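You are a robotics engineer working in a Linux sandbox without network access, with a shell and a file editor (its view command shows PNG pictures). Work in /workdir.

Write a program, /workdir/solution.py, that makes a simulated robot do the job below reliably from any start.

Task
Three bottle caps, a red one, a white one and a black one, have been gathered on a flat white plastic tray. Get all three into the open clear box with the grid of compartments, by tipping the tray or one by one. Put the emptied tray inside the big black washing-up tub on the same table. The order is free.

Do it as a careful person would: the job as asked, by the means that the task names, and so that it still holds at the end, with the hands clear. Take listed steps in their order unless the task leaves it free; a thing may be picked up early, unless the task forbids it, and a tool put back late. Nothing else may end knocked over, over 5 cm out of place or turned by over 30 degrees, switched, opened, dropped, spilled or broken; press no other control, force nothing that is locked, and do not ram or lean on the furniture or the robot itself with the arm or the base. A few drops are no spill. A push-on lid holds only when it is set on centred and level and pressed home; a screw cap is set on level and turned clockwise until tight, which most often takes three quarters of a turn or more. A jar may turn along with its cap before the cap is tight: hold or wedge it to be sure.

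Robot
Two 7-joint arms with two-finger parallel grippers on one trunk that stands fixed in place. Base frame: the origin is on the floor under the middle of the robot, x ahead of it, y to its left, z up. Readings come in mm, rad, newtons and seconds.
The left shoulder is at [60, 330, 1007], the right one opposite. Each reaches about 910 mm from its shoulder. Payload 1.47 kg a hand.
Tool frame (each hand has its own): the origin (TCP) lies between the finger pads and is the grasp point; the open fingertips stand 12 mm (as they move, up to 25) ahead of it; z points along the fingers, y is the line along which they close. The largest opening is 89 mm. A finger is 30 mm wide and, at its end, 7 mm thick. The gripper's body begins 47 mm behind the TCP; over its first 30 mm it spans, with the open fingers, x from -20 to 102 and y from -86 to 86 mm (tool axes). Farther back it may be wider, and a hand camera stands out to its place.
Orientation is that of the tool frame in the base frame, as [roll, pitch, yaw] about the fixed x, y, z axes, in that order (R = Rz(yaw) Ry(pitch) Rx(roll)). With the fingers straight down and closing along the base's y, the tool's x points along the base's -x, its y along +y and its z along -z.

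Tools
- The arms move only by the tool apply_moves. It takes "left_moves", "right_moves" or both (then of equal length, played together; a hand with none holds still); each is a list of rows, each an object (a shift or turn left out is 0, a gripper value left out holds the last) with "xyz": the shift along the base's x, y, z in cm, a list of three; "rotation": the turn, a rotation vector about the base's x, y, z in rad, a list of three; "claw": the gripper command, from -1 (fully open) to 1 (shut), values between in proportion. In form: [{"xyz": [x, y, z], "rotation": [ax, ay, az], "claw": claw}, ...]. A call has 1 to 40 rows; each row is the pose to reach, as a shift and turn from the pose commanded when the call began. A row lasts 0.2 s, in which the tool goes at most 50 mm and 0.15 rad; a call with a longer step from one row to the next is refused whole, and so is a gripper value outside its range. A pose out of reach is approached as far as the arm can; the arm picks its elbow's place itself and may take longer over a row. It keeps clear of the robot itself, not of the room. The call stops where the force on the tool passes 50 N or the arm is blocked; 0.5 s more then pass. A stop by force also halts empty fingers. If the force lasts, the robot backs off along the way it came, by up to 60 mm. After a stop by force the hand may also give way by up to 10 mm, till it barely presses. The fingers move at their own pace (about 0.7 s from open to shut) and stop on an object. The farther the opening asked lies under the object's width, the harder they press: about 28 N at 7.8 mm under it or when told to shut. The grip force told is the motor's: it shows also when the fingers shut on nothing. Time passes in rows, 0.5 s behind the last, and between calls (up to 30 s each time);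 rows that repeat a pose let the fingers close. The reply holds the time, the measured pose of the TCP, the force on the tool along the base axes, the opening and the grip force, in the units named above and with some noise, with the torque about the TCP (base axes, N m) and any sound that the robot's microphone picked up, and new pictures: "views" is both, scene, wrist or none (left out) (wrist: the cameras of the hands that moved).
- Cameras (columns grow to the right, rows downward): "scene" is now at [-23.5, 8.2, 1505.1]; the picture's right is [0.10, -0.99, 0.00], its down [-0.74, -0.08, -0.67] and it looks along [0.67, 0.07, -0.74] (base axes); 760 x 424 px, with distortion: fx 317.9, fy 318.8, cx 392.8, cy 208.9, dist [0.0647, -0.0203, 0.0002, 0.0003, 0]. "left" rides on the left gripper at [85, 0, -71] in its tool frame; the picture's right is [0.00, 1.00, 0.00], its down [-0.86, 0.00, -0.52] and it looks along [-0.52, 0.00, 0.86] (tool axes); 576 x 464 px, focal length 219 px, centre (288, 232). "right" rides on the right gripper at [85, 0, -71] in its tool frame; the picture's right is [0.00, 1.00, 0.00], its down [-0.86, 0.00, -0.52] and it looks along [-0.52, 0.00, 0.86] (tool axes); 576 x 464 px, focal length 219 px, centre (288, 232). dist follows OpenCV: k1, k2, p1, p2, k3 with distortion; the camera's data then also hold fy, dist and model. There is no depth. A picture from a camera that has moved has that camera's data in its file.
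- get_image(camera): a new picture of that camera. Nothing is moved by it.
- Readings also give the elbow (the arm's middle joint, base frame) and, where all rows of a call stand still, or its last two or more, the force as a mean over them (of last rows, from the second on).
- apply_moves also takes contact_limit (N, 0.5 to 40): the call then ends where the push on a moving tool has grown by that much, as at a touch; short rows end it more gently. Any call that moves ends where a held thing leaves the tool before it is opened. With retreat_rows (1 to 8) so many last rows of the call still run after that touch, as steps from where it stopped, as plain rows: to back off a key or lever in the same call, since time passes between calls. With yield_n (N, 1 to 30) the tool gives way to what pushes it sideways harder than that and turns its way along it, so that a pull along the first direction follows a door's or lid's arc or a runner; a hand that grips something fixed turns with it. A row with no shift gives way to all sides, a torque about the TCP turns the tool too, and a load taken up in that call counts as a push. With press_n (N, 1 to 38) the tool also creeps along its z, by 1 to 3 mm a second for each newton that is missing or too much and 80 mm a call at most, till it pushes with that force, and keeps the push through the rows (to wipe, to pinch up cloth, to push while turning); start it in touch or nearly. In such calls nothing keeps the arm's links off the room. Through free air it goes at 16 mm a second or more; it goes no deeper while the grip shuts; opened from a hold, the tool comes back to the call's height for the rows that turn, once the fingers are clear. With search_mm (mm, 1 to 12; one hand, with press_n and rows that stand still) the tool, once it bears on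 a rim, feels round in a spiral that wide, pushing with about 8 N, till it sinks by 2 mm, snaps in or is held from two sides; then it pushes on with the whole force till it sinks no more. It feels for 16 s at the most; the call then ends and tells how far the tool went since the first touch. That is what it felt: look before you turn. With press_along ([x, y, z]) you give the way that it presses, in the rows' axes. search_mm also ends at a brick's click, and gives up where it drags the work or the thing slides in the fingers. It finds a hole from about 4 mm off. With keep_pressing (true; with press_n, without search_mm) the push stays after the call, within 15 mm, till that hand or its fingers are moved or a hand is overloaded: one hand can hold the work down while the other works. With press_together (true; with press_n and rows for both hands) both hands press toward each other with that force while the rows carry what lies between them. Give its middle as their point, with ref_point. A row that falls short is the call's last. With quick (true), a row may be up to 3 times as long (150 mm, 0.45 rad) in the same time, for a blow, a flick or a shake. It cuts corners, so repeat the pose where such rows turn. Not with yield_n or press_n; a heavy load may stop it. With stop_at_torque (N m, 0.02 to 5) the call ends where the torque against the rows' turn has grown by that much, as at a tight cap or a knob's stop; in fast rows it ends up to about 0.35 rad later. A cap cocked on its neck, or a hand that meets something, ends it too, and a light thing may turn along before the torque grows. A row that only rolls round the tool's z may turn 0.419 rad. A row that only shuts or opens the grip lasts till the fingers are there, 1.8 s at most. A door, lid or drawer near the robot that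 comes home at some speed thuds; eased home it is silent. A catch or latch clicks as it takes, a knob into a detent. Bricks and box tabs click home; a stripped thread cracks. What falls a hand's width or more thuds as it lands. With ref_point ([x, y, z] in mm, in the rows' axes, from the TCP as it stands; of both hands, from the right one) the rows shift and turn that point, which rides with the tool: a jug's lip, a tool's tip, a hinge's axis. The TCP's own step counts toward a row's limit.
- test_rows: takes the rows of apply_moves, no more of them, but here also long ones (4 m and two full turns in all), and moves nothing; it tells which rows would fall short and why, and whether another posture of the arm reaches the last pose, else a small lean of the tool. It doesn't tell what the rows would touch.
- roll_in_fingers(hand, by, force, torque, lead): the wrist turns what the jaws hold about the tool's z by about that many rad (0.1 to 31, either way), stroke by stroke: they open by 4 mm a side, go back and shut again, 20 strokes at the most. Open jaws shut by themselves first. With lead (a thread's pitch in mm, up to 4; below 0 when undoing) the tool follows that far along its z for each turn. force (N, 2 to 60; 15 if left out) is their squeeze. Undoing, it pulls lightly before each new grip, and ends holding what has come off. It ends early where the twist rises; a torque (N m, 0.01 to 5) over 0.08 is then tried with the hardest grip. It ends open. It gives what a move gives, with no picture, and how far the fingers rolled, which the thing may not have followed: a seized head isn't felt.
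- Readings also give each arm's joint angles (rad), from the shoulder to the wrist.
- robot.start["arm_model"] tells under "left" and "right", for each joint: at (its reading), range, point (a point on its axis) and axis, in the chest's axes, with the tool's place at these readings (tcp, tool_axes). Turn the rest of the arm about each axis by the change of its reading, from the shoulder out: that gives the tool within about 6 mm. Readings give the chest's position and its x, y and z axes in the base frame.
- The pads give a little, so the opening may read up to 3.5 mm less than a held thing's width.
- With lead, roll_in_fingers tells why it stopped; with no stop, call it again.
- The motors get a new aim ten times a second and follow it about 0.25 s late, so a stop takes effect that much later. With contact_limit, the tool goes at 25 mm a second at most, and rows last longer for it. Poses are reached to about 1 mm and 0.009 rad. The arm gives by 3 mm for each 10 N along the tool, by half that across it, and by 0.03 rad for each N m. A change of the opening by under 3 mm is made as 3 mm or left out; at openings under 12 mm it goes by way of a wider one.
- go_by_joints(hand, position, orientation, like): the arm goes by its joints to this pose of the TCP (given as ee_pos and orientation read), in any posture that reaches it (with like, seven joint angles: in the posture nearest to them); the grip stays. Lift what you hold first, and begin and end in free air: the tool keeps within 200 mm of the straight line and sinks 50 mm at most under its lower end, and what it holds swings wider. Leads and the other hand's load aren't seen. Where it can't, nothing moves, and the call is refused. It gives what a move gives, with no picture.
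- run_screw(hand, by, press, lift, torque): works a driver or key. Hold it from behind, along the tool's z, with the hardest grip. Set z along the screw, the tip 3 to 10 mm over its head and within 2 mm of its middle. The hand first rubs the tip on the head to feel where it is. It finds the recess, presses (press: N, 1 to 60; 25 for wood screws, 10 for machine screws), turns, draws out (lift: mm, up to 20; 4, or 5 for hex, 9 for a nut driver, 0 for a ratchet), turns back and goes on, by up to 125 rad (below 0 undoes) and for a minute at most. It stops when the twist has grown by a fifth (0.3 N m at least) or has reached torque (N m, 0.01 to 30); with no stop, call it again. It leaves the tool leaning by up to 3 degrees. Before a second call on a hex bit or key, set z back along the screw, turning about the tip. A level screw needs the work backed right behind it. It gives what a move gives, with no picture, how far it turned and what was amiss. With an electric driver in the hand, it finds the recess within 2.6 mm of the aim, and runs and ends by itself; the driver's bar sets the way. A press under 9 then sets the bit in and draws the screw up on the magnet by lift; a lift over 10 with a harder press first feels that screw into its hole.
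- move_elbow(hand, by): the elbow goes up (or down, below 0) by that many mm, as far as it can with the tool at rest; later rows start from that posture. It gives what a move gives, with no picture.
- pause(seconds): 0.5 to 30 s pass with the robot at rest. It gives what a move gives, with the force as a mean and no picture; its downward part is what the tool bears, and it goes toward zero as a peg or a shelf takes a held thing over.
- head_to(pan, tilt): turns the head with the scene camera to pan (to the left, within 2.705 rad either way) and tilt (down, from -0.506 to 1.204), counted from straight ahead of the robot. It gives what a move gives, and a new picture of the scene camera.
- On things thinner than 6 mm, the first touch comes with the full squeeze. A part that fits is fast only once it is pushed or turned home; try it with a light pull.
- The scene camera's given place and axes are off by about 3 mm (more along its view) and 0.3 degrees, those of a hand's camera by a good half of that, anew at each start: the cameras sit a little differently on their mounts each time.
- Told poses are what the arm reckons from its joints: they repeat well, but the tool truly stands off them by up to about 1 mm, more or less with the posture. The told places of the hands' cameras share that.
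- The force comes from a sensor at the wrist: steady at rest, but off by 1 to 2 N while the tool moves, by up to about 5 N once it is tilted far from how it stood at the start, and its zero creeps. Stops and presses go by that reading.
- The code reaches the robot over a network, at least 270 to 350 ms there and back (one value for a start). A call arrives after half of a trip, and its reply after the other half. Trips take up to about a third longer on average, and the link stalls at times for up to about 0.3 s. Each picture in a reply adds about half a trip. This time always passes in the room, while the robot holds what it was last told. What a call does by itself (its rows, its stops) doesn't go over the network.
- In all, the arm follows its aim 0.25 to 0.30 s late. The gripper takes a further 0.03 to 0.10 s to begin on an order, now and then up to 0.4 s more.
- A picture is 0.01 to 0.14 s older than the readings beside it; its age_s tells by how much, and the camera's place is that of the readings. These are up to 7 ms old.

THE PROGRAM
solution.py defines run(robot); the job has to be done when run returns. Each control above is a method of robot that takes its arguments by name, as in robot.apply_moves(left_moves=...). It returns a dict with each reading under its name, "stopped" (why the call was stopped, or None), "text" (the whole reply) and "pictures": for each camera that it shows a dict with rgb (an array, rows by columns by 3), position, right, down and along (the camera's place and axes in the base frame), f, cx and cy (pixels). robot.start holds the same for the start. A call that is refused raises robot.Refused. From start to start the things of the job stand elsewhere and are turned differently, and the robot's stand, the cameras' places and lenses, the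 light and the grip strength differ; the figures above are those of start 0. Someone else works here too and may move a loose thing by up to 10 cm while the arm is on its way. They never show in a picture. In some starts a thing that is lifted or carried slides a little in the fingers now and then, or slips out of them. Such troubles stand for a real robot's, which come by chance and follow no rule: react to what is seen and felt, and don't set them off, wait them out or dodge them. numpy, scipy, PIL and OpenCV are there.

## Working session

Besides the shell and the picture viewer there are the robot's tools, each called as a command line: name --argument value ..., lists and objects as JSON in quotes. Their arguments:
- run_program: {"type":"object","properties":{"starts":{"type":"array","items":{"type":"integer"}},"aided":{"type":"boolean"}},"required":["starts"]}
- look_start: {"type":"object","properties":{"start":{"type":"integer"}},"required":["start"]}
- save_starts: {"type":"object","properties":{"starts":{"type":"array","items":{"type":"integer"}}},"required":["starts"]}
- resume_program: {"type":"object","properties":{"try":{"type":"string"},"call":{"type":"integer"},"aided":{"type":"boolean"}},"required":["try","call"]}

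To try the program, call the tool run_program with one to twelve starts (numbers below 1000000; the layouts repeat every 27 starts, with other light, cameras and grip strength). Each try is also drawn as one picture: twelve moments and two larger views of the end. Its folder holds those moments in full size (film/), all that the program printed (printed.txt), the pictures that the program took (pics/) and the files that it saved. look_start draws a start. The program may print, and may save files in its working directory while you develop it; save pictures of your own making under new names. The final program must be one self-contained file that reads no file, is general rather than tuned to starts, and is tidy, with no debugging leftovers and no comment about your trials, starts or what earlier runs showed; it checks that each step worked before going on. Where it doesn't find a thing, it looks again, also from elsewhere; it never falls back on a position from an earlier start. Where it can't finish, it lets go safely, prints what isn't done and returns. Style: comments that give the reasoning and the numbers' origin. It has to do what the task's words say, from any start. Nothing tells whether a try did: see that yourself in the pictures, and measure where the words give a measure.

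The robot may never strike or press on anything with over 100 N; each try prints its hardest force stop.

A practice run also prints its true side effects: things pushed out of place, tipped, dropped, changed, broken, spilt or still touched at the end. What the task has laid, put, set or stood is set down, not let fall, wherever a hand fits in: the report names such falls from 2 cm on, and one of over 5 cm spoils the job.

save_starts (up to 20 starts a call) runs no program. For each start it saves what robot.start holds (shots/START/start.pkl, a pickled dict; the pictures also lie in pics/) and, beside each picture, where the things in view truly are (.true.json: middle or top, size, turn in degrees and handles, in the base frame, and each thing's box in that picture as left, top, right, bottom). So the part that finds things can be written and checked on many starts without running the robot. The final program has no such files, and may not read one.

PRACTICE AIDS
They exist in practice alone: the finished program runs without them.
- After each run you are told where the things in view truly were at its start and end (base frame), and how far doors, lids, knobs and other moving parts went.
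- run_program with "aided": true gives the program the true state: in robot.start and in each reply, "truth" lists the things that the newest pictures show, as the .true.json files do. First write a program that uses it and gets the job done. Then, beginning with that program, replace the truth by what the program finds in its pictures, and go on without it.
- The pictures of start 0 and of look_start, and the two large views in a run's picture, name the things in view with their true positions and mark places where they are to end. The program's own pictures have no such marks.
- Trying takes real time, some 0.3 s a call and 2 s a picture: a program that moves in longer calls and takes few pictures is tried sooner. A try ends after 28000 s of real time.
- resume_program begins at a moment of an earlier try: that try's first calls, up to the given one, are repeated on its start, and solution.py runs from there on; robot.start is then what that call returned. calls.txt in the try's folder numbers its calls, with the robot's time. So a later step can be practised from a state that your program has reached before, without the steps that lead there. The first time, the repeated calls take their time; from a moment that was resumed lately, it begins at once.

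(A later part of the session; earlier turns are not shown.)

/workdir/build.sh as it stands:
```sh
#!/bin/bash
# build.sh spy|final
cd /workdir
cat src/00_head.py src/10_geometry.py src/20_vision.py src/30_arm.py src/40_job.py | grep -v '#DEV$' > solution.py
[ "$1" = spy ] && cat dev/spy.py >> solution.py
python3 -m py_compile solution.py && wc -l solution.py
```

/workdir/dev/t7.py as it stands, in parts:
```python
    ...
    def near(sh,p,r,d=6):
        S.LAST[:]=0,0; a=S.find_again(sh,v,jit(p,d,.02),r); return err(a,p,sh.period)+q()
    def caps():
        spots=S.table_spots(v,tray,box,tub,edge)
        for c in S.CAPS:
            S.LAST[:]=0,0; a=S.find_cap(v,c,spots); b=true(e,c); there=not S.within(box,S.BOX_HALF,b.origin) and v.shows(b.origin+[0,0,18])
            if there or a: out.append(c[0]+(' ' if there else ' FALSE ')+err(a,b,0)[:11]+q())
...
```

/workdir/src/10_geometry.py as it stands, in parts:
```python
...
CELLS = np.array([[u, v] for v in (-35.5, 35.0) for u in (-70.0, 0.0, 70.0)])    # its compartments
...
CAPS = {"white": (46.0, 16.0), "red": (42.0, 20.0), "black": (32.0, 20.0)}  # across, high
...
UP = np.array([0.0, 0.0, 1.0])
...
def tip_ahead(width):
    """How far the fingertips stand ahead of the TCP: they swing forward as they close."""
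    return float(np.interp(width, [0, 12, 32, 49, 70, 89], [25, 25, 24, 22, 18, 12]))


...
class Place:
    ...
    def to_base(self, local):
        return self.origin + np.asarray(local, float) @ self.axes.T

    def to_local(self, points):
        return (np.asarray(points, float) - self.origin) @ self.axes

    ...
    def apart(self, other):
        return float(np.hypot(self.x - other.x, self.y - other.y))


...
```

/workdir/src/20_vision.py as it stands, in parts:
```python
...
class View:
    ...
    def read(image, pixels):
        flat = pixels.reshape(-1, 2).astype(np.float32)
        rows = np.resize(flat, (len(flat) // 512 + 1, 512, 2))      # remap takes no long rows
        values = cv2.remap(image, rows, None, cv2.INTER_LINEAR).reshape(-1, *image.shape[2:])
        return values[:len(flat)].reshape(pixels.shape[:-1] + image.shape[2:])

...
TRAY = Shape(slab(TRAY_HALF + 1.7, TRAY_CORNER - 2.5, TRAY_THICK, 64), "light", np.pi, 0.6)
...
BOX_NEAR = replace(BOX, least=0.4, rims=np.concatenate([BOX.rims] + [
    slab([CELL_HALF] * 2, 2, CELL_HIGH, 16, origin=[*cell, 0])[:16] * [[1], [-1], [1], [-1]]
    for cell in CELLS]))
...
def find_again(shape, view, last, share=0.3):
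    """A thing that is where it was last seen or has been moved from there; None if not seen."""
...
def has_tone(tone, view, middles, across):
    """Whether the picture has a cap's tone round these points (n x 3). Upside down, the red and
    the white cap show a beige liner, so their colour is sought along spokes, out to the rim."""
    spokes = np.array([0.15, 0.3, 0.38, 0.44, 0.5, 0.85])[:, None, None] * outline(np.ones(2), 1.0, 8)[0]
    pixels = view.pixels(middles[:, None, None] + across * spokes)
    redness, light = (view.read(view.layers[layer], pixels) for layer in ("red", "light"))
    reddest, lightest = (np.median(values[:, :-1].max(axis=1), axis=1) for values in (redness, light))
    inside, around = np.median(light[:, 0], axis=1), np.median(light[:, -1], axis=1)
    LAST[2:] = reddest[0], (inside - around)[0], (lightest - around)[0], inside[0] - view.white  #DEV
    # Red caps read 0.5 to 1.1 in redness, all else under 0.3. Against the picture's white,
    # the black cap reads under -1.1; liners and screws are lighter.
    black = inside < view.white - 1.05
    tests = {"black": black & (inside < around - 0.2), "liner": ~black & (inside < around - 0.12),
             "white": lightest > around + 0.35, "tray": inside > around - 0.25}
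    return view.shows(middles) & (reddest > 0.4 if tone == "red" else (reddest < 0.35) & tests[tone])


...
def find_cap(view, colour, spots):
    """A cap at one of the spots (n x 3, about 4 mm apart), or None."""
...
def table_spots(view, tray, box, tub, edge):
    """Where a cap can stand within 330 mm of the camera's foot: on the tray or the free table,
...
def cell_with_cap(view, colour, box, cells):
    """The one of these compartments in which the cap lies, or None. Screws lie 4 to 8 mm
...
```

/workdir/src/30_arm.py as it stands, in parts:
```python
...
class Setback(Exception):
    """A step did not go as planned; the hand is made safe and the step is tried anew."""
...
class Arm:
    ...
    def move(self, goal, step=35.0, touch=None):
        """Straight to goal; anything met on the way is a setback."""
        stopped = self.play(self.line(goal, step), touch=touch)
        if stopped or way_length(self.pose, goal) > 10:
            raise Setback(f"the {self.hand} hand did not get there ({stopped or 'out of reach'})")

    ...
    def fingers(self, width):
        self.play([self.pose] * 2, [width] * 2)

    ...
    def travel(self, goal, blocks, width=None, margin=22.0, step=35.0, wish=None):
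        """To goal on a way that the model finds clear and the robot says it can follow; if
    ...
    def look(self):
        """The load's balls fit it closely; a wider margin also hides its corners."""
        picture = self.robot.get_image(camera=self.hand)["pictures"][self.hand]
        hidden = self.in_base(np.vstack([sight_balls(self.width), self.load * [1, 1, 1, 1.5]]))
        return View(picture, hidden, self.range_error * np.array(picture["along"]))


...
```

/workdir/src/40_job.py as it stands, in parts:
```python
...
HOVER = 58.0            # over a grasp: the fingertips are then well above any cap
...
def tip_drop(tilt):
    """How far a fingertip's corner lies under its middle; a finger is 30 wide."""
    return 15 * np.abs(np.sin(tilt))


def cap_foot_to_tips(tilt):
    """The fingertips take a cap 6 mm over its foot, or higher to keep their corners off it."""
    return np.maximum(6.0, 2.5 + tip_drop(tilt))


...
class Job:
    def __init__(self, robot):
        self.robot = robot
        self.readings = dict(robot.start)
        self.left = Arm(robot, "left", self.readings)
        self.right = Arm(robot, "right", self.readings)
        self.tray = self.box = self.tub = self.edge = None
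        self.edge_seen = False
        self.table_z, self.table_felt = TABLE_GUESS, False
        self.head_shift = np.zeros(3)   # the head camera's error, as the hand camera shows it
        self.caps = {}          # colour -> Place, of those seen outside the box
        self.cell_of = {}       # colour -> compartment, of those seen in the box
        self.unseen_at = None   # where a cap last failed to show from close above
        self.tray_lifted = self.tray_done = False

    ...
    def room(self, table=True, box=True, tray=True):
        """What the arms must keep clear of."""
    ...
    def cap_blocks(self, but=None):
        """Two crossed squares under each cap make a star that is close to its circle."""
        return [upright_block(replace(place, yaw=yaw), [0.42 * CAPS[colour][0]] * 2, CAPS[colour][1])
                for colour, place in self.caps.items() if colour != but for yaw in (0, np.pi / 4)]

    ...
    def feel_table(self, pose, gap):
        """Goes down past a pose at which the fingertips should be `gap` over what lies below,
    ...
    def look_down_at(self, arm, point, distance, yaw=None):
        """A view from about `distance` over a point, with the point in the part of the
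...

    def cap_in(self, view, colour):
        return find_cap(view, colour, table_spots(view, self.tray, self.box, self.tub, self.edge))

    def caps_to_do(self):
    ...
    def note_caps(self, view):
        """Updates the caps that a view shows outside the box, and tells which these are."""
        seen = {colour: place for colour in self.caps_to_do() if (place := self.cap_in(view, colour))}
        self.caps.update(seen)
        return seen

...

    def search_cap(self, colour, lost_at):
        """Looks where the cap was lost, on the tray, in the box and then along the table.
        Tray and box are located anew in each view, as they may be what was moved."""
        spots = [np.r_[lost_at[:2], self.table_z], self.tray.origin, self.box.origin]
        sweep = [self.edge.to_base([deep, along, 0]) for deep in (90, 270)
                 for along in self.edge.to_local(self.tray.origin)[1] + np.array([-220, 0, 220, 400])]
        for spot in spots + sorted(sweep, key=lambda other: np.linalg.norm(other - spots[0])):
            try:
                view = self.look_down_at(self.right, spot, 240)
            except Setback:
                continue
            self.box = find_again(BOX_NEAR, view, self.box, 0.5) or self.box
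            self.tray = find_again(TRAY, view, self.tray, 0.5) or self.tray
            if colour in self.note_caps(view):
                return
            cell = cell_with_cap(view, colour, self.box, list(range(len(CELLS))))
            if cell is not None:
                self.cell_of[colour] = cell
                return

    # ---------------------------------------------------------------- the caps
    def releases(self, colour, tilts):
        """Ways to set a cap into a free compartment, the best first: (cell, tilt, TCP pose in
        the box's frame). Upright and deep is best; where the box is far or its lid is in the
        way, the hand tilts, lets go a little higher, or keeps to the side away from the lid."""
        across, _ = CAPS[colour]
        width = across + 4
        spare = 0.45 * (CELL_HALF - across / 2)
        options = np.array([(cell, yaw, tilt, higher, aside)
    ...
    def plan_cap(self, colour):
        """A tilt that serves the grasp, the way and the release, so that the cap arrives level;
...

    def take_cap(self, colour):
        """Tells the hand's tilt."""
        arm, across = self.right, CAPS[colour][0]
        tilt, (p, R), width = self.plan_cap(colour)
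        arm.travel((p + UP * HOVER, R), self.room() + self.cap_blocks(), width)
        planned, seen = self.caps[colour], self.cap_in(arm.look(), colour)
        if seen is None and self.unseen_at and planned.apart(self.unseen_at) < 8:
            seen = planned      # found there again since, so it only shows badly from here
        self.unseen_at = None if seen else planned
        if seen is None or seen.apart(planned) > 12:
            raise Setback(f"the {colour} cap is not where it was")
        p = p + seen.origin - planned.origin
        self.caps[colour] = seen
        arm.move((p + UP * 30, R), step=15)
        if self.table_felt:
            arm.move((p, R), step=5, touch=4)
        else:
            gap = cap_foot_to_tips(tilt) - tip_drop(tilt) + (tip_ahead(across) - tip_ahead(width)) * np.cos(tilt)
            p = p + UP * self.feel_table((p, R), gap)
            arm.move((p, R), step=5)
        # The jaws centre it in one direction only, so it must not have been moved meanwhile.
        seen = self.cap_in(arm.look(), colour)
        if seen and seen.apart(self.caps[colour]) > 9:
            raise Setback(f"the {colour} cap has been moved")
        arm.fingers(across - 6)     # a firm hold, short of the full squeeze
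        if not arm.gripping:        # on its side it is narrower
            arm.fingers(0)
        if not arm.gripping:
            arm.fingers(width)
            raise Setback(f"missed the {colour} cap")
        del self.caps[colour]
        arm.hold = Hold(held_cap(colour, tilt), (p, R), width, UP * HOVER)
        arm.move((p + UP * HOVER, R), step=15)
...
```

```bash
cd /workdir; python3 - <<'E'
p='src/40_job.py'; s=open(p).read()
s=s.replace('''    def cap_in(self, view, colour):
        return find_cap(view, colour, table_spots(view, self.tray, self.box, self.tub, self.edge))
''','''    def cap_in(self, view, colour, near=None):
        """A cap that a view shows outside the box: anywhere, or within 12 mm of a place."""
        spots = table_spots(view, self.tray, self.box, self.tub, self.edge)
        if near is None:
            return find_cap(view, colour, spots)
        cap = find_cap(view, colour, spots[np.linalg.norm((spots - near.origin)[:, :2], axis=1) < 12])
        return cap if cap and cap.apart(near) < 12 else None
''')
s=s.replace('''        self.unseen_at = None   # where a cap last failed to show from close above
''','''        self.doubted = None     # where a cap last failed to show from close by
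''')
a=s.index("    def take_cap("); b=s.index("        arm.fingers(across - 6)")
s=s[:a]+'''    def take_cap(self, colour):
        """Tells the hand's tilt."""
        arm, across, planned = self.right, CAPS[colour][0], self.caps[colour]
        # Found again where it failed to show, a cap has not been moved: it only shows badly.
        sure, self.doubted = self.doubted and planned.apart(self.doubted) < 8, planned
        tilt, (p, R), width = self.plan_cap(colour)
        arm.travel((p + UP * HOVER, R), self.room() + self.cap_blocks(), width)
        seen = self.cap_in(arm.look(), colour, planned) or (sure and planned)
        if not seen:
            raise Setback(f"the {colour} cap is not where it was")
        p = p + seen.origin - planned.origin
        self.caps[colour] = seen
        arm.move((p + UP * 30, R), step=15)
        if self.table_felt:
            arm.move((p, R), step=5, touch=4)
        else:
            gap = cap_foot_to_tips(tilt) - tip_drop(tilt) + (tip_ahead(across) - tip_ahead(width)) * np.cos(tilt)
            p = p + UP * self.feel_table((p, R), gap)
            arm.move((p, R), step=5)
        view = arm.look()
        if not sure and not self.cap_in(view, colour, seen) and self.cap_in(view, colour):
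            raise Setback(f"the {colour} cap has been moved")
        self.doubted = None
'''+s[b:]
a=s.index("    def search_cap("); b=s.index("    # ---------------------------------------------------------------- the caps")
s=s[:a]+'''    def search_cap(self, colour, lost_at):
        """Looks where the cap was lost, in the box, on the tray and then along the table.
        Tray and box are located anew in each view, as they may be what was moved. Screws can
        pass for a cap, so the search goes on till two views show it in the same compartment."""
        spots = [np.r_[lost_at[:2], self.table_z], self.box.origin, self.tray.origin]
        sweep = [self.edge.to_base([deep, along, 0]) for deep in (90, 270)
                 for along in self.edge.to_local(self.tray.origin)[1] + np.array([-220, 0, 220, 400])]
        cells = []
        for spot in spots + sorted(sweep, key=lambda other: np.linalg.norm(other - spots[0])):
            try:
                view = self.look_down_at(self.right, spot, 240)
            except Setback:
                continue
            self.box = find_again(BOX_NEAR, view, self.box, 0.5) or self.box
            self.tray = find_again(TRAY, view, self.tray, 0.5) or self.tray
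            if colour in self.note_caps(view):
                return
            if (cell := cell_with_cap(view, colour, self.box, list(range(len(CELLS))))) is not None:
                cells.append(cell)
                if cells.count(cell) == 2:
                    break
        if cells:
            self.cell_of[colour] = cells[-1]

'''+s[b:]
open(p,'w').write(s)
p='src/20_vision.py'; s=open(p).read()
s=s.replace('''    # Red caps read 0.5 to 1.1 in redness, all else under 0.3. Against the picture's white,
    # the black cap reads under -1.1; liners and screws are lighter.
    black = inside < view.white - 1.05
    tests = {"black": black & (inside < around - 0.2), "liner": ~black & (inside < around - 0.12),
''','''    # Red caps read 0.45 to 1.5 in redness, all else under 0.25. Against the picture's white,
    # a liner reads -0.5 to -0.9, and the black cap -1 or less even where its top is glossy.
    tests = {"black": (inside < view.white - 0.88) & (inside < around - 0.2),
             "liner": (inside > view.white - 1.05) & (inside < around - 0.12),
''')
open(p,'w').write(s)
E
time python3 /tmp/a4.py '011_*' '012_*' '014_*' '015_*' '017_*' | cut -c1-210; ./build.sh spy
```

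```text
black cell false b 1 [0.76 0.76] [-0.02 -0.02] [-0.71 -0.71] [-0.39 -0.39] [-0.96 -0.96] [(1, 43)]
black cell false bs 1 [0.80 0.80] [-0.08 -0.08] [-0.28 -0.28] [-0.14 -0.14] [-0.97 -0.97] [(7, 50)]
black cell ok b 10 [0.83 0.98] [-0.04 0.13] [-2.03 -0.63] [-1.50 -0.23] [-3.18 -1.36] 
black cell ok bs 1 [0.93 0.93] [0.03 0.03] [-1.50 -1.50] [-0.81 -0.81] [-2.16 -2.16] 
black table0 false? b 2 [0.92 0.95] [0.08 0.10] [-0.63 -0.58] [-0.54 -0.39] [-1.52 -1.50] [(56, 121), (56, 124)]
black table0 miss  1  [(54, 125)]
black table0 ok b 10 [0.79 0.96] [0.04 0.09] [-0.92 -0.34] [-0.85 -0.24] [-1.85 -1.44] 
black tray0 false bs 1 [0.99 0.99] [0.07 0.07] [-0.55 -0.55] [-0.40 -0.40] [-1.70 -1.70] [(1, 10)]
black tray0 false? b 3 [0.82 0.87] [0.15 0.17] [-0.63 -0.27] [-0.57 -0.22] [-1.68 -1.19] [(59, 102), (59, 105), (59, 122)]
black tray0 miss  3  [(54, 43), (101, 34), (107, 15)]
black tray0 ok b 127 [0.95 1.00] [-0.08 0.15] [-1.98 -0.69] [-1.53 -0.28] [-3.60 -1.03] 
black tray0 ok bs 2 [0.86 0.88] [-0.01 -0.01] [-1.65 -0.96] [-0.79 -0.58] [-1.78 -1.21] 
black tray180 ok b 25 [0.96 1.00] [0.01 0.17] [-2.98 -2.35] [-1.64 -0.60] [-3.20 -2.53] 
red cell miss  1  [(14, 72)]
red cell ok r 18 [0.91 0.98] [0.78 1.19] [-0.99 -0.41] [-0.85 -0.21] [-1.39 -0.70] 
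red table180 false rs 1 [0.82 0.82] [0.66 0.66] [0.01 0.01] [0.22 0.22] [-0.80 -0.80] [(54, 127)]
red table180 miss  6  [(54, 84), (54, 106), (56, 84), (56, 103), (56, 107), (56, 109)]
red table180 ok r 12 [0.71 0.89] [0.43 0.56] [-0.01 0.44] [0.12 0.51] [-0.79 -0.66] 
red tray0 miss  6  [(54, 11), (54, 35), (54, 65), (56, 53), (81, 65), (81, 91)]
red tray0 ok r 107 [0.80 0.99] [0.59 1.56] [-1.37 1.75] [-0.88 1.83] [-1.62 -0.64] 
red tray90 false? r 10 [0.78 0.92] [0.42 0.61] [-0.40 0.48] [0.22 0.71] [-1.26 -0.70] [(59, 57), (59, 60), (59, 80), (59, 83), (59, 87), (59, 89), (59, 102), (59, 109)]
white cell miss  2  [(1, 59), (4, 81)]
white cell ok top 27 [0.87 1.00] [0.00 0.00] [0.00 0.00] [0.00 0.00] [0.00 0.00] 
white table0 ok top 6 [0.98 1.00] [0.00 0.00] [0.00 0.00] [0.00 0.00] [0.00 0.00] 
white table180 false? w 2 [0.90 0.91] [0.09 0.10] [0.53 0.59] [0.68 0.74] [-0.37 -0.31] [(56, 121), (56, 124)]
white table180 miss  3  [(56, 100), (56, 103), (56, 107)]
white table180 ok top 4 [0.85 0.90] [0.00 0.00] [0.00 0.00] [0.00 0.00] [0.00 0.00] 
white table180 ok w 8 [0.89 0.99] [0.10 0.11] [-0.25 2.15] [0.50 2.59] [-0.99 -0.33] 
white table180 ok ws 1 [0.86 0.86] [0.09 0.09] [1.29 1.29] [1.31 1.31] [-0.20 -0.20] 
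white table90 false top 1 [0.81 0.81] [0.00 0.00] [0.00 0.00] [0.00 0.00] [0.00 0.00] [(54, 35)]
white table90 miss  3  [(54, 26), (54, 29), (54, 33)]
white tray0 false? top 4 [0.82 0.88] [0.00 0.00] [0.00 0.00] [0.00 0.00] [0.00 0.00] [(59, 83), (59, 102), (59, 105), (59, 125)]
white tray0 false? w 3 [0.97 0.97] [0.17 0.17] [-0.17 0.48] [0.39 0.63] [-0.99 -0.38] [(59, 80), (59, 87), (59, 122)]
white tray0 miss  4  [(59, 33), (57, 75), (81, 28), (81, 93)]
white tray0 ok top 86 [0.82 1.00] [0.00 0.00] [0.00 0.00] [0.00 0.00] [0.00 0.00] 
white tray180 miss  3  [(56, 53), (56, 74), (56, 86)]
white tray180 ok l 9 [0.81 0.95] [0.10 0.11] [-0.67 -0.42] [-0.16 0.04] [-0.88 -0.49] 
white tray180 ok top 2 [0.83 0.91] [0.00 0.00] [0.00 0.00] [0.00 0.00] [0.00 0.00] 
white tray90 false? w 2 [0.98 0.98] [0.15 0.17] [0.53 0.59] [0.71 0.80] [-0.41 -0.34] [(57, 106), (57, 109)]
1539 solution.py
real	3m17.142s
user	3m36.707s
sys	0m34.686s
```

```bash
cd /workdir && cat build.sh && wc -l src/*.py solution.py && cat src/00_head.py src/10_geometry.py
```

```text
#!/bin/bash
# build.sh spy|final
cd /workdir
cat src/00_head.py src/10_geometry.py src/20_vision.py src/30_arm.py src/40_job.py | grep -v '#DEV$' > solution.py
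[ "$1" = spy ] && cat dev/spy.py >> solution.py
python3 -m py_compile solution.py && wc -l solution.py
     8 src/00_head.py
   291 src/10_geometry.py
   391 src/20_vision.py
   150 src/30_arm.py
   662 src/40_job.py
  1539 solution.py
  3041 total
"""Puts three bottle caps from a tray into a compartment box, then the tray into a tub.

The right hand takes the caps one by one and sets each into a compartment of its own.
The tray is too flat and too wide to be gripped where it lies, so the right hand slides
it part way over the table's edge. There the left hand takes it by its faces, carries
it over the table and lets it down in the tub. Each step looks before it acts and
checks afterwards; after a setback the hands are made safe and the robot looks again.
"""
import heapq
from dataclasses import dataclass, replace
from itertools import compress, product

import cv2
import numpy as np
from scipy.spatial import cKDTree
from scipy.spatial.transform import Rotation

# ----------------------------------------------------------------------------
# The things, by their measured sizes. Lengths are in mm, angles in rad.
# ----------------------------------------------------------------------------
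TRAY_HALF = np.array([102.0, 92.0])     # 204 x 184
TRAY_CORNER, TRAY_THICK = 43.0, 12.0
BOX_HALF = np.array([107.5, 72.5])      # its lid is hinged on the +y side
BOX_CORNER, BOX_HIGH = 8.0, 38.0
CELLS = np.array([[u, v] for v in (-35.5, 35.0) for u in (-70.0, 0.0, 70.0)])    # its compartments
CELL_HALF, CELL_HIGH = 33.5, 35.0
LID_LEAN, LID_LONG, LID_THICK = np.radians(6), 147.0, 12.0
HINGE = np.array([0.0, 74.5, 39.0])
LATCH_HALF = np.array([37.0, 19.0])     # a flap on the lid's free edge
TUB_HALF = np.array([148.5, 180.0])     # outside of the rim
TUB_MOUTH = np.array([136.0, 166.5])    # inside of the rim
TUB_FOOT = np.array([107.0, 137.0])     # the flat part of its floor
TUB_CORNER, TUB_HIGH, TUB_FLOOR = 50.0, 135.0, 4.0
CAPS = {"white": (46.0, 16.0), "red": (42.0, 20.0), "black": (32.0, 20.0)}  # across, high
TABLE_GUESS = 880.0     # height of the table top, till it is felt
FREE_STRIP = 430.0      # the stove and the bottles begin this far behind the table's edge
MOVED = 110.0           # someone may move a loose thing by 100

# ----------------------------------------------------------------------------
# The robot, from its description and its arm model.
# ----------------------------------------------------------------------------
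SHOULDER = {"left": np.array([60.0, 330.0, 1007.0]), "right": np.array([60.0, -330.0, 1007.0])}
UPPER_ARM, FOREARM = 297.7, 351.2
FOREARM_KINK = 0.2225                   # between the elbow-wrist line and the axis of joint 5
WRIST_BACK, WRIST_ASIDE = 247.0, 76.0   # joint 6 from the TCP: back along the tool, then across
FOLDED, STRETCH = 260.0, 634.0          # shoulder to joint 6; a straight arm is 15 mm longer
LINK_RADIUS = 44.0                      # of the wrist and the forearm's underside
ROLL_LIMIT = 2.8                        # joint 7 ends at 3.05
CAMERA_AT = np.array([85.0, 0.0, -71.0])    # in the tool's frame
OPEN = 89.0
RIGHT_SHOULDER_BLOCK = (np.array([60.0, -330.0, 900.0]), np.eye(3), np.array([75.0, 75.0, 200.0]))
UP = np.array([0.0, 0.0, 1.0])
FINGERS_DOWN = np.diag([1.0, -1.0, -1.0])   # camera on the far side: joint 7 in mid-range


def turn(vector):
    return Rotation.from_rotvec(vector).as_matrix()


def about_z(angle):
    return turn(UP * angle)


def unit(v):
    return v / np.maximum(np.linalg.norm(v, axis=-1, keepdims=True), 1e-9)


def wrap(angle, period=2 * np.pi):
    return (angle + period / 2) % period - period / 2


def hand_down(yaw, tilt=0.0):
    """Fingers down, camera toward `yaw`, fingertips tilted that way; the pads stay upright."""
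    return about_z(yaw) @ turn([0.0, -tilt, 0.0]) @ FINGERS_DOWN


def tip_ahead(width):
    """How far the fingertips stand ahead of the TCP: they swing forward as they close."""
    return float(np.interp(width, [0, 12, 32, 49, 70, 89], [25, 25, 24, 22, 18, 12]))


@dataclass(frozen=True)
class Place:
    """Where a thing stands: the middle of its foot and its turn about the vertical."""
    x: float
    y: float
    z: float
    yaw: float = 0.0

    @property
    def origin(self):
        return np.array([self.x, self.y, self.z])

    @property
    def axes(self):
        return about_z(self.yaw)

    def to_base(self, local):
        return self.origin + np.asarray(local, float) @ self.axes.T

    def to_local(self, points):
        return (np.asarray(points, float) - self.origin) @ self.axes

    def shifted(self, by):
        return Place(*(self.origin + by), self.yaw)

    def apart(self, other):
        return float(np.hypot(self.x - other.x, self.y - other.y))


def outline(half, corner, count):
    """Points round a rectangle with rounded corners, evenly spaced, and their outward normals."""
    angle = (np.arange(240) + 0.5) * 2 * np.pi / 240
    normal = np.c_[np.cos(angle), np.sin(angle)]
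    dense = np.sign(normal) * (half - corner) + corner * normal
    dense, angle = np.vstack([dense, dense[:1]]), np.r_[angle, angle[0] + 2 * np.pi]
    run = np.r_[0, np.cumsum(np.linalg.norm(np.diff(dense, axis=0), axis=1))]
    at = (np.arange(count) + 0.5) * run[-1] / count
    x, y, a = (np.interp(at, run, v) for v in (dense[:, 0], dense[:, 1], angle))
    return np.c_[x, y, 0 * x], np.c_[np.cos(a), np.sin(a), 0 * a]


# ----------------------------------------------------------------------------
# Keeping clear. The robot avoids only itself, so the hand and forearm are
# modelled as balls (x, y, z, radius) and the room as blocks.
# ----------------------------------------------------------------------------
def finger_balls(width):
    tip = tip_ahead(width)
    balls = []
    for side in (-1, 1):
        balls += [(x, side * (width / 2 + 3.5), tip - 3.5, 3.5) for x in (-12, 0, 12)]
        balls += [(x, side * (width / 2 + 6), tip - back, 6)
                  for x in (-9.5, 9.5) for back in (16, 28, 40)]
    return np.array(balls)


def body_balls(width):
    """The hand behind its fingers, as outlined in side views from the other hand's camera."""
    tip = tip_ahead(width)
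    balls = [(90, 0, -83, 22), (62, 0, -106, 12),           # camera and its stalk
             (-42, 0, -92, 20), (-42, 0, -108, 20),         # cable block opposite to it
             (0, -45, -163, 10)]                            # plug on the flange
    balls += [(0, 0, z, 41) for z in (-140, -170, -200)]
    balls += [(2, y, z, 30) for y in (-23, 0, 23) for z in (-77, -100, -125)]
    for side in (-1, 1):
        root = np.array([0, side * (width / 2 + 8), tip - 45])
        knee = np.array([0, side * (44 + 0.375 * width), -37 - 0.32 * width])
        balls += [(*(root + k * (knee - root)), 11) for k in (0, 0.33, 0.67, 1)]
        balls += [(x, side * 42, -58, 11) for x in (-12, 18)]
    return np.array(balls)


def hand_balls(width):
    return np.vstack([finger_balls(width), body_balls(width)])


def sight_balls(width):
    """What hides things from the hand's own camera: fingers, linkage and the body's front."""
    tip = tip_ahead(width)
    balls = [(x, side * (width / 2 + 4 + 0.08 * back), tip - back, 5 + 0.08 * back)
             for side in (-1, 1) for x in (-11, -4, 4, 11) for back in np.arange(3, 50, 6)]
    for side in (-1, 1):
        root = np.array([0, side * (width / 2 + 8), tip - 45])
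        knee = np.array([0, side * (44 + 0.375 * width), -37 - 0.32 * width])
        balls += [(*(root + k * (knee - root) + [x, 0, 0]), 12) for k in np.linspace(0, 1, 8) for x in (-8, 8)]
    balls += [(22, y, -58 - back, 14) for y in range(-50, 51, 10) for back in (0, 12)]
    return np.array(balls)


def posture(hand, p, R):
    """For tool poses (n x 3, n x 3 x 3), with the elbow up: the middles of balls for wrist and
    forearm, the turn of joint 7, and the reach that is left (below 0 where the arm can't get).
    Joint 6 lies off the tool's axis, toward the forearm, so it and the elbow are found by turns."""
    shoulder, z = SHOULDER[hand], R[:, :, 2]
    flange = p - WRIST_BACK * z
    forearm = unit(flange - shoulder)
    for _ in range(4):
        bend = np.sum(forearm * z, axis=1, keepdims=True)
        aside = -unit(forearm - bend * z)
        wrist = flange + WRIST_ASIDE * aside
        span = np.linalg.norm(wrist - shoulder, axis=1, keepdims=True)
        out = (wrist - shoulder) / span
        over = unit(UP - out * out[:, 2:])
        along = np.clip((span ** 2 + UPPER_ARM ** 2 - FOREARM ** 2) / (2 * span), 0, UPPER_ARM)
        elbow = shoulder + along * out + np.sqrt(UPPER_ARM ** 2 - along ** 2) * over
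        line = unit(wrist - elbow)
        forearm = np.cos(FOREARM_KINK) * line + np.sin(FOREARM_KINK) * np.cross(
            np.cross(over, out), line)
    roll = np.arccos(np.clip(-np.sum(aside * R[:, :, 0], axis=1), -1, 1))
    reach = np.minimum.reduce([STRETCH - span[:, 0], span[:, 0] - FOLDED,     # angles scaled to mm
                               100 * (ROLL_LIMIT - roll), 500 * (0.95 - bend[:, 0])])
    hinge = np.cross(z, aside)
    centres = [flange + 12 * z, flange + 30 * z + 35 * aside, wrist + 45 * hinge, wrist - 45 * hinge]
    centres += [wrist + k * (elbow - wrist) for k in np.linspace(0, 1, 7)]
    return np.stack(centres, axis=1), roll, reach


def roll_of(hand, p, R):
    return posture(hand, p, R)[1]


def block(place, centre, half, lean=0.0):
    return place.to_base(centre), place.axes @ turn([-lean, 0.0, 0.0]), np.array(half, float)


def lid_blocks(box):
    """The open lid, and the latch that stands up from its free edge."""
    slope = turn([-LID_LEAN, 0.0, 0.0])
    return [block(box, HINGE + slope @ [0, LID_THICK / 2, LID_LONG / 2],
                  [BOX_HALF[0] + 1, LID_THICK / 2 + 2, LID_LONG / 2 + 2], LID_LEAN),
            block(box, HINGE + slope @ [0, -1, LID_LONG + LATCH_HALF[1]], [LATCH_HALF[0], 12, LATCH_HALF[1]])]


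def upright_block(place, half, high):
    return block(place, [0, 0, high / 2], [*half, high / 2])


def gaps(hand, p, R, balls, blocks):
    """A row for each pose: the reach that is left, then the arm's gap to each block."""
    links, _, reach = posture(hand, p, R)
    centres = np.concatenate([p[:, None] + balls[:, :3] @ R.transpose(0, 2, 1), links], axis=1)
    radii = np.r_[balls[:, 3], np.full(links.shape[1], LINK_RADIUS)]
    columns = [reach]
    for middle, axes, half in blocks:
        beyond = np.abs((centres - middle) @ axes) - half
        distance = np.linalg.norm(np.maximum(beyond, 0), axis=2) + np.minimum(beyond.max(axis=2), 0)
        columns.append((distance - radii).min(axis=1))
    return np.stack(columns, axis=1)


def clearance(hand, p, R, balls, blocks):
    """The least gap between the arm and the blocks at each pose; -1000 where it can't get."""
    table = gaps(hand, p, R, balls, blocks)
    return np.where(table[:, 0] > 0, table[:, 1:].min(axis=1, initial=1000), -1000.0)


def between(a, b, share):
    """Poses on the straight way from pose a to pose b."""
    share = np.asarray(share, float)[:, None]
    swing = Rotation.from_matrix(b[1] @ a[1].T).as_rotvec()
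    return a[0] + share * (b[0] - a[0]), turn(share * swing) @ a[1]


def way_length(a, b):
    """Shift or turn, whichever takes longer; a row allows 333 mm of shift for 1 rad of turn."""
    angle = np.arccos(np.clip((np.sum(a[1] * b[1]) - 1) / 2, -1, 1))
    return max(np.linalg.norm(b[0] - a[0]), 333 * angle)


def route(hand, start, goal, balls, blocks, margin, allowed=None, seed=0):
    """A clear way from start to goal as a list of poses, or None. If the straight way is
    blocked, poses are drawn round it, each is joined to its neighbours, and the shortest chain
    of clear joins is taken. Where an end is closer to a block than `margin`, the way may be
    so near that end, too, but only to that block. `allowed` is a further test for the poses."""
    ends = [(p, gaps(hand, p[None], R[None], balls, blocks)) for p, R in (start, goal)]
    wanted = np.r_[0, np.full(len(blocks), margin)]
    if ends[1][1].min() < -12:      # well out of reach, or inside something
        return None

    def free(p, R):
        need = np.minimum(*(gap - 1.5 + 0.1 * np.linalg.norm(p - end, axis=1)[:, None] for end, gap in ends))
        roomy = np.all(gaps(hand, p, R, balls, blocks) >= np.minimum(need, wanted), axis=1)
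        return roomy & allowed(p, R) if allowed else roomy

    def clear(a, b):
        return free(*between(a, b, np.linspace(0, 1, int(way_length(a, b) / 15) + 2)[1:])).all()

    if clear(start, goal):
        return [goal]
    draw = np.random.default_rng(seed)
    p, R = between(start, goal, np.clip(draw.uniform(-0.3, 1.3, 5000), 0, 1))
    spread = draw.uniform(0.05, 1, (len(p), 1))
    p = p + spread * draw.uniform([-300, -220, -40], [180, 220, 280], p.shape)
    R = turn(spread * draw.normal(0, [0.25, 0.25, 0.6], p.shape)) @ R
    stops = [start, goal] + list(compress(zip(p, R), free(p, R)))[:1200]
    # Two turns that differ by 1 rad lie 1.4 apart as matrices; it counts as 333 mm.
    spots = np.array([np.r_[p, 235 * R.ravel()] for p, R in stops])
    neighbours = cKDTree(spots).query(spots, min(24, len(stops)))
    came_from, queue = {}, [(0.0, 0.0, 0, 0)]
    while queue and 1 not in came_from:     # A*; a join is tested only when its turn comes
        _, length, here, before = heapq.heappop(queue)
        if here in came_from or (here and not clear(stops[before], stops[here])):
            continue
        came_from[here] = before
        left = np.linalg.norm(spots - spots[1], axis=1)
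        for apart, there in [*zip(neighbours[0][here], neighbours[1][here]), (left[here], 1)]:
            if there not in came_from:
                heapq.heappush(queue, (length + apart + 1.5 * left[there], length + apart, there, here))
    if 1 not in came_from:
        return None
    chain = [1]
    while chain[0]:
        chain.insert(0, came_from[chain[0]])
    way = []
    while len(chain) > 1:       # skip every stop that can be skipped
        far = next(k for k in range(len(chain) - 1, 0, -1) if k == 1 or clear(stops[chain[0]], stops[chain[k]]))
        chain = chain[far:]
        way.append(stops[chain[0]])
    return way
```

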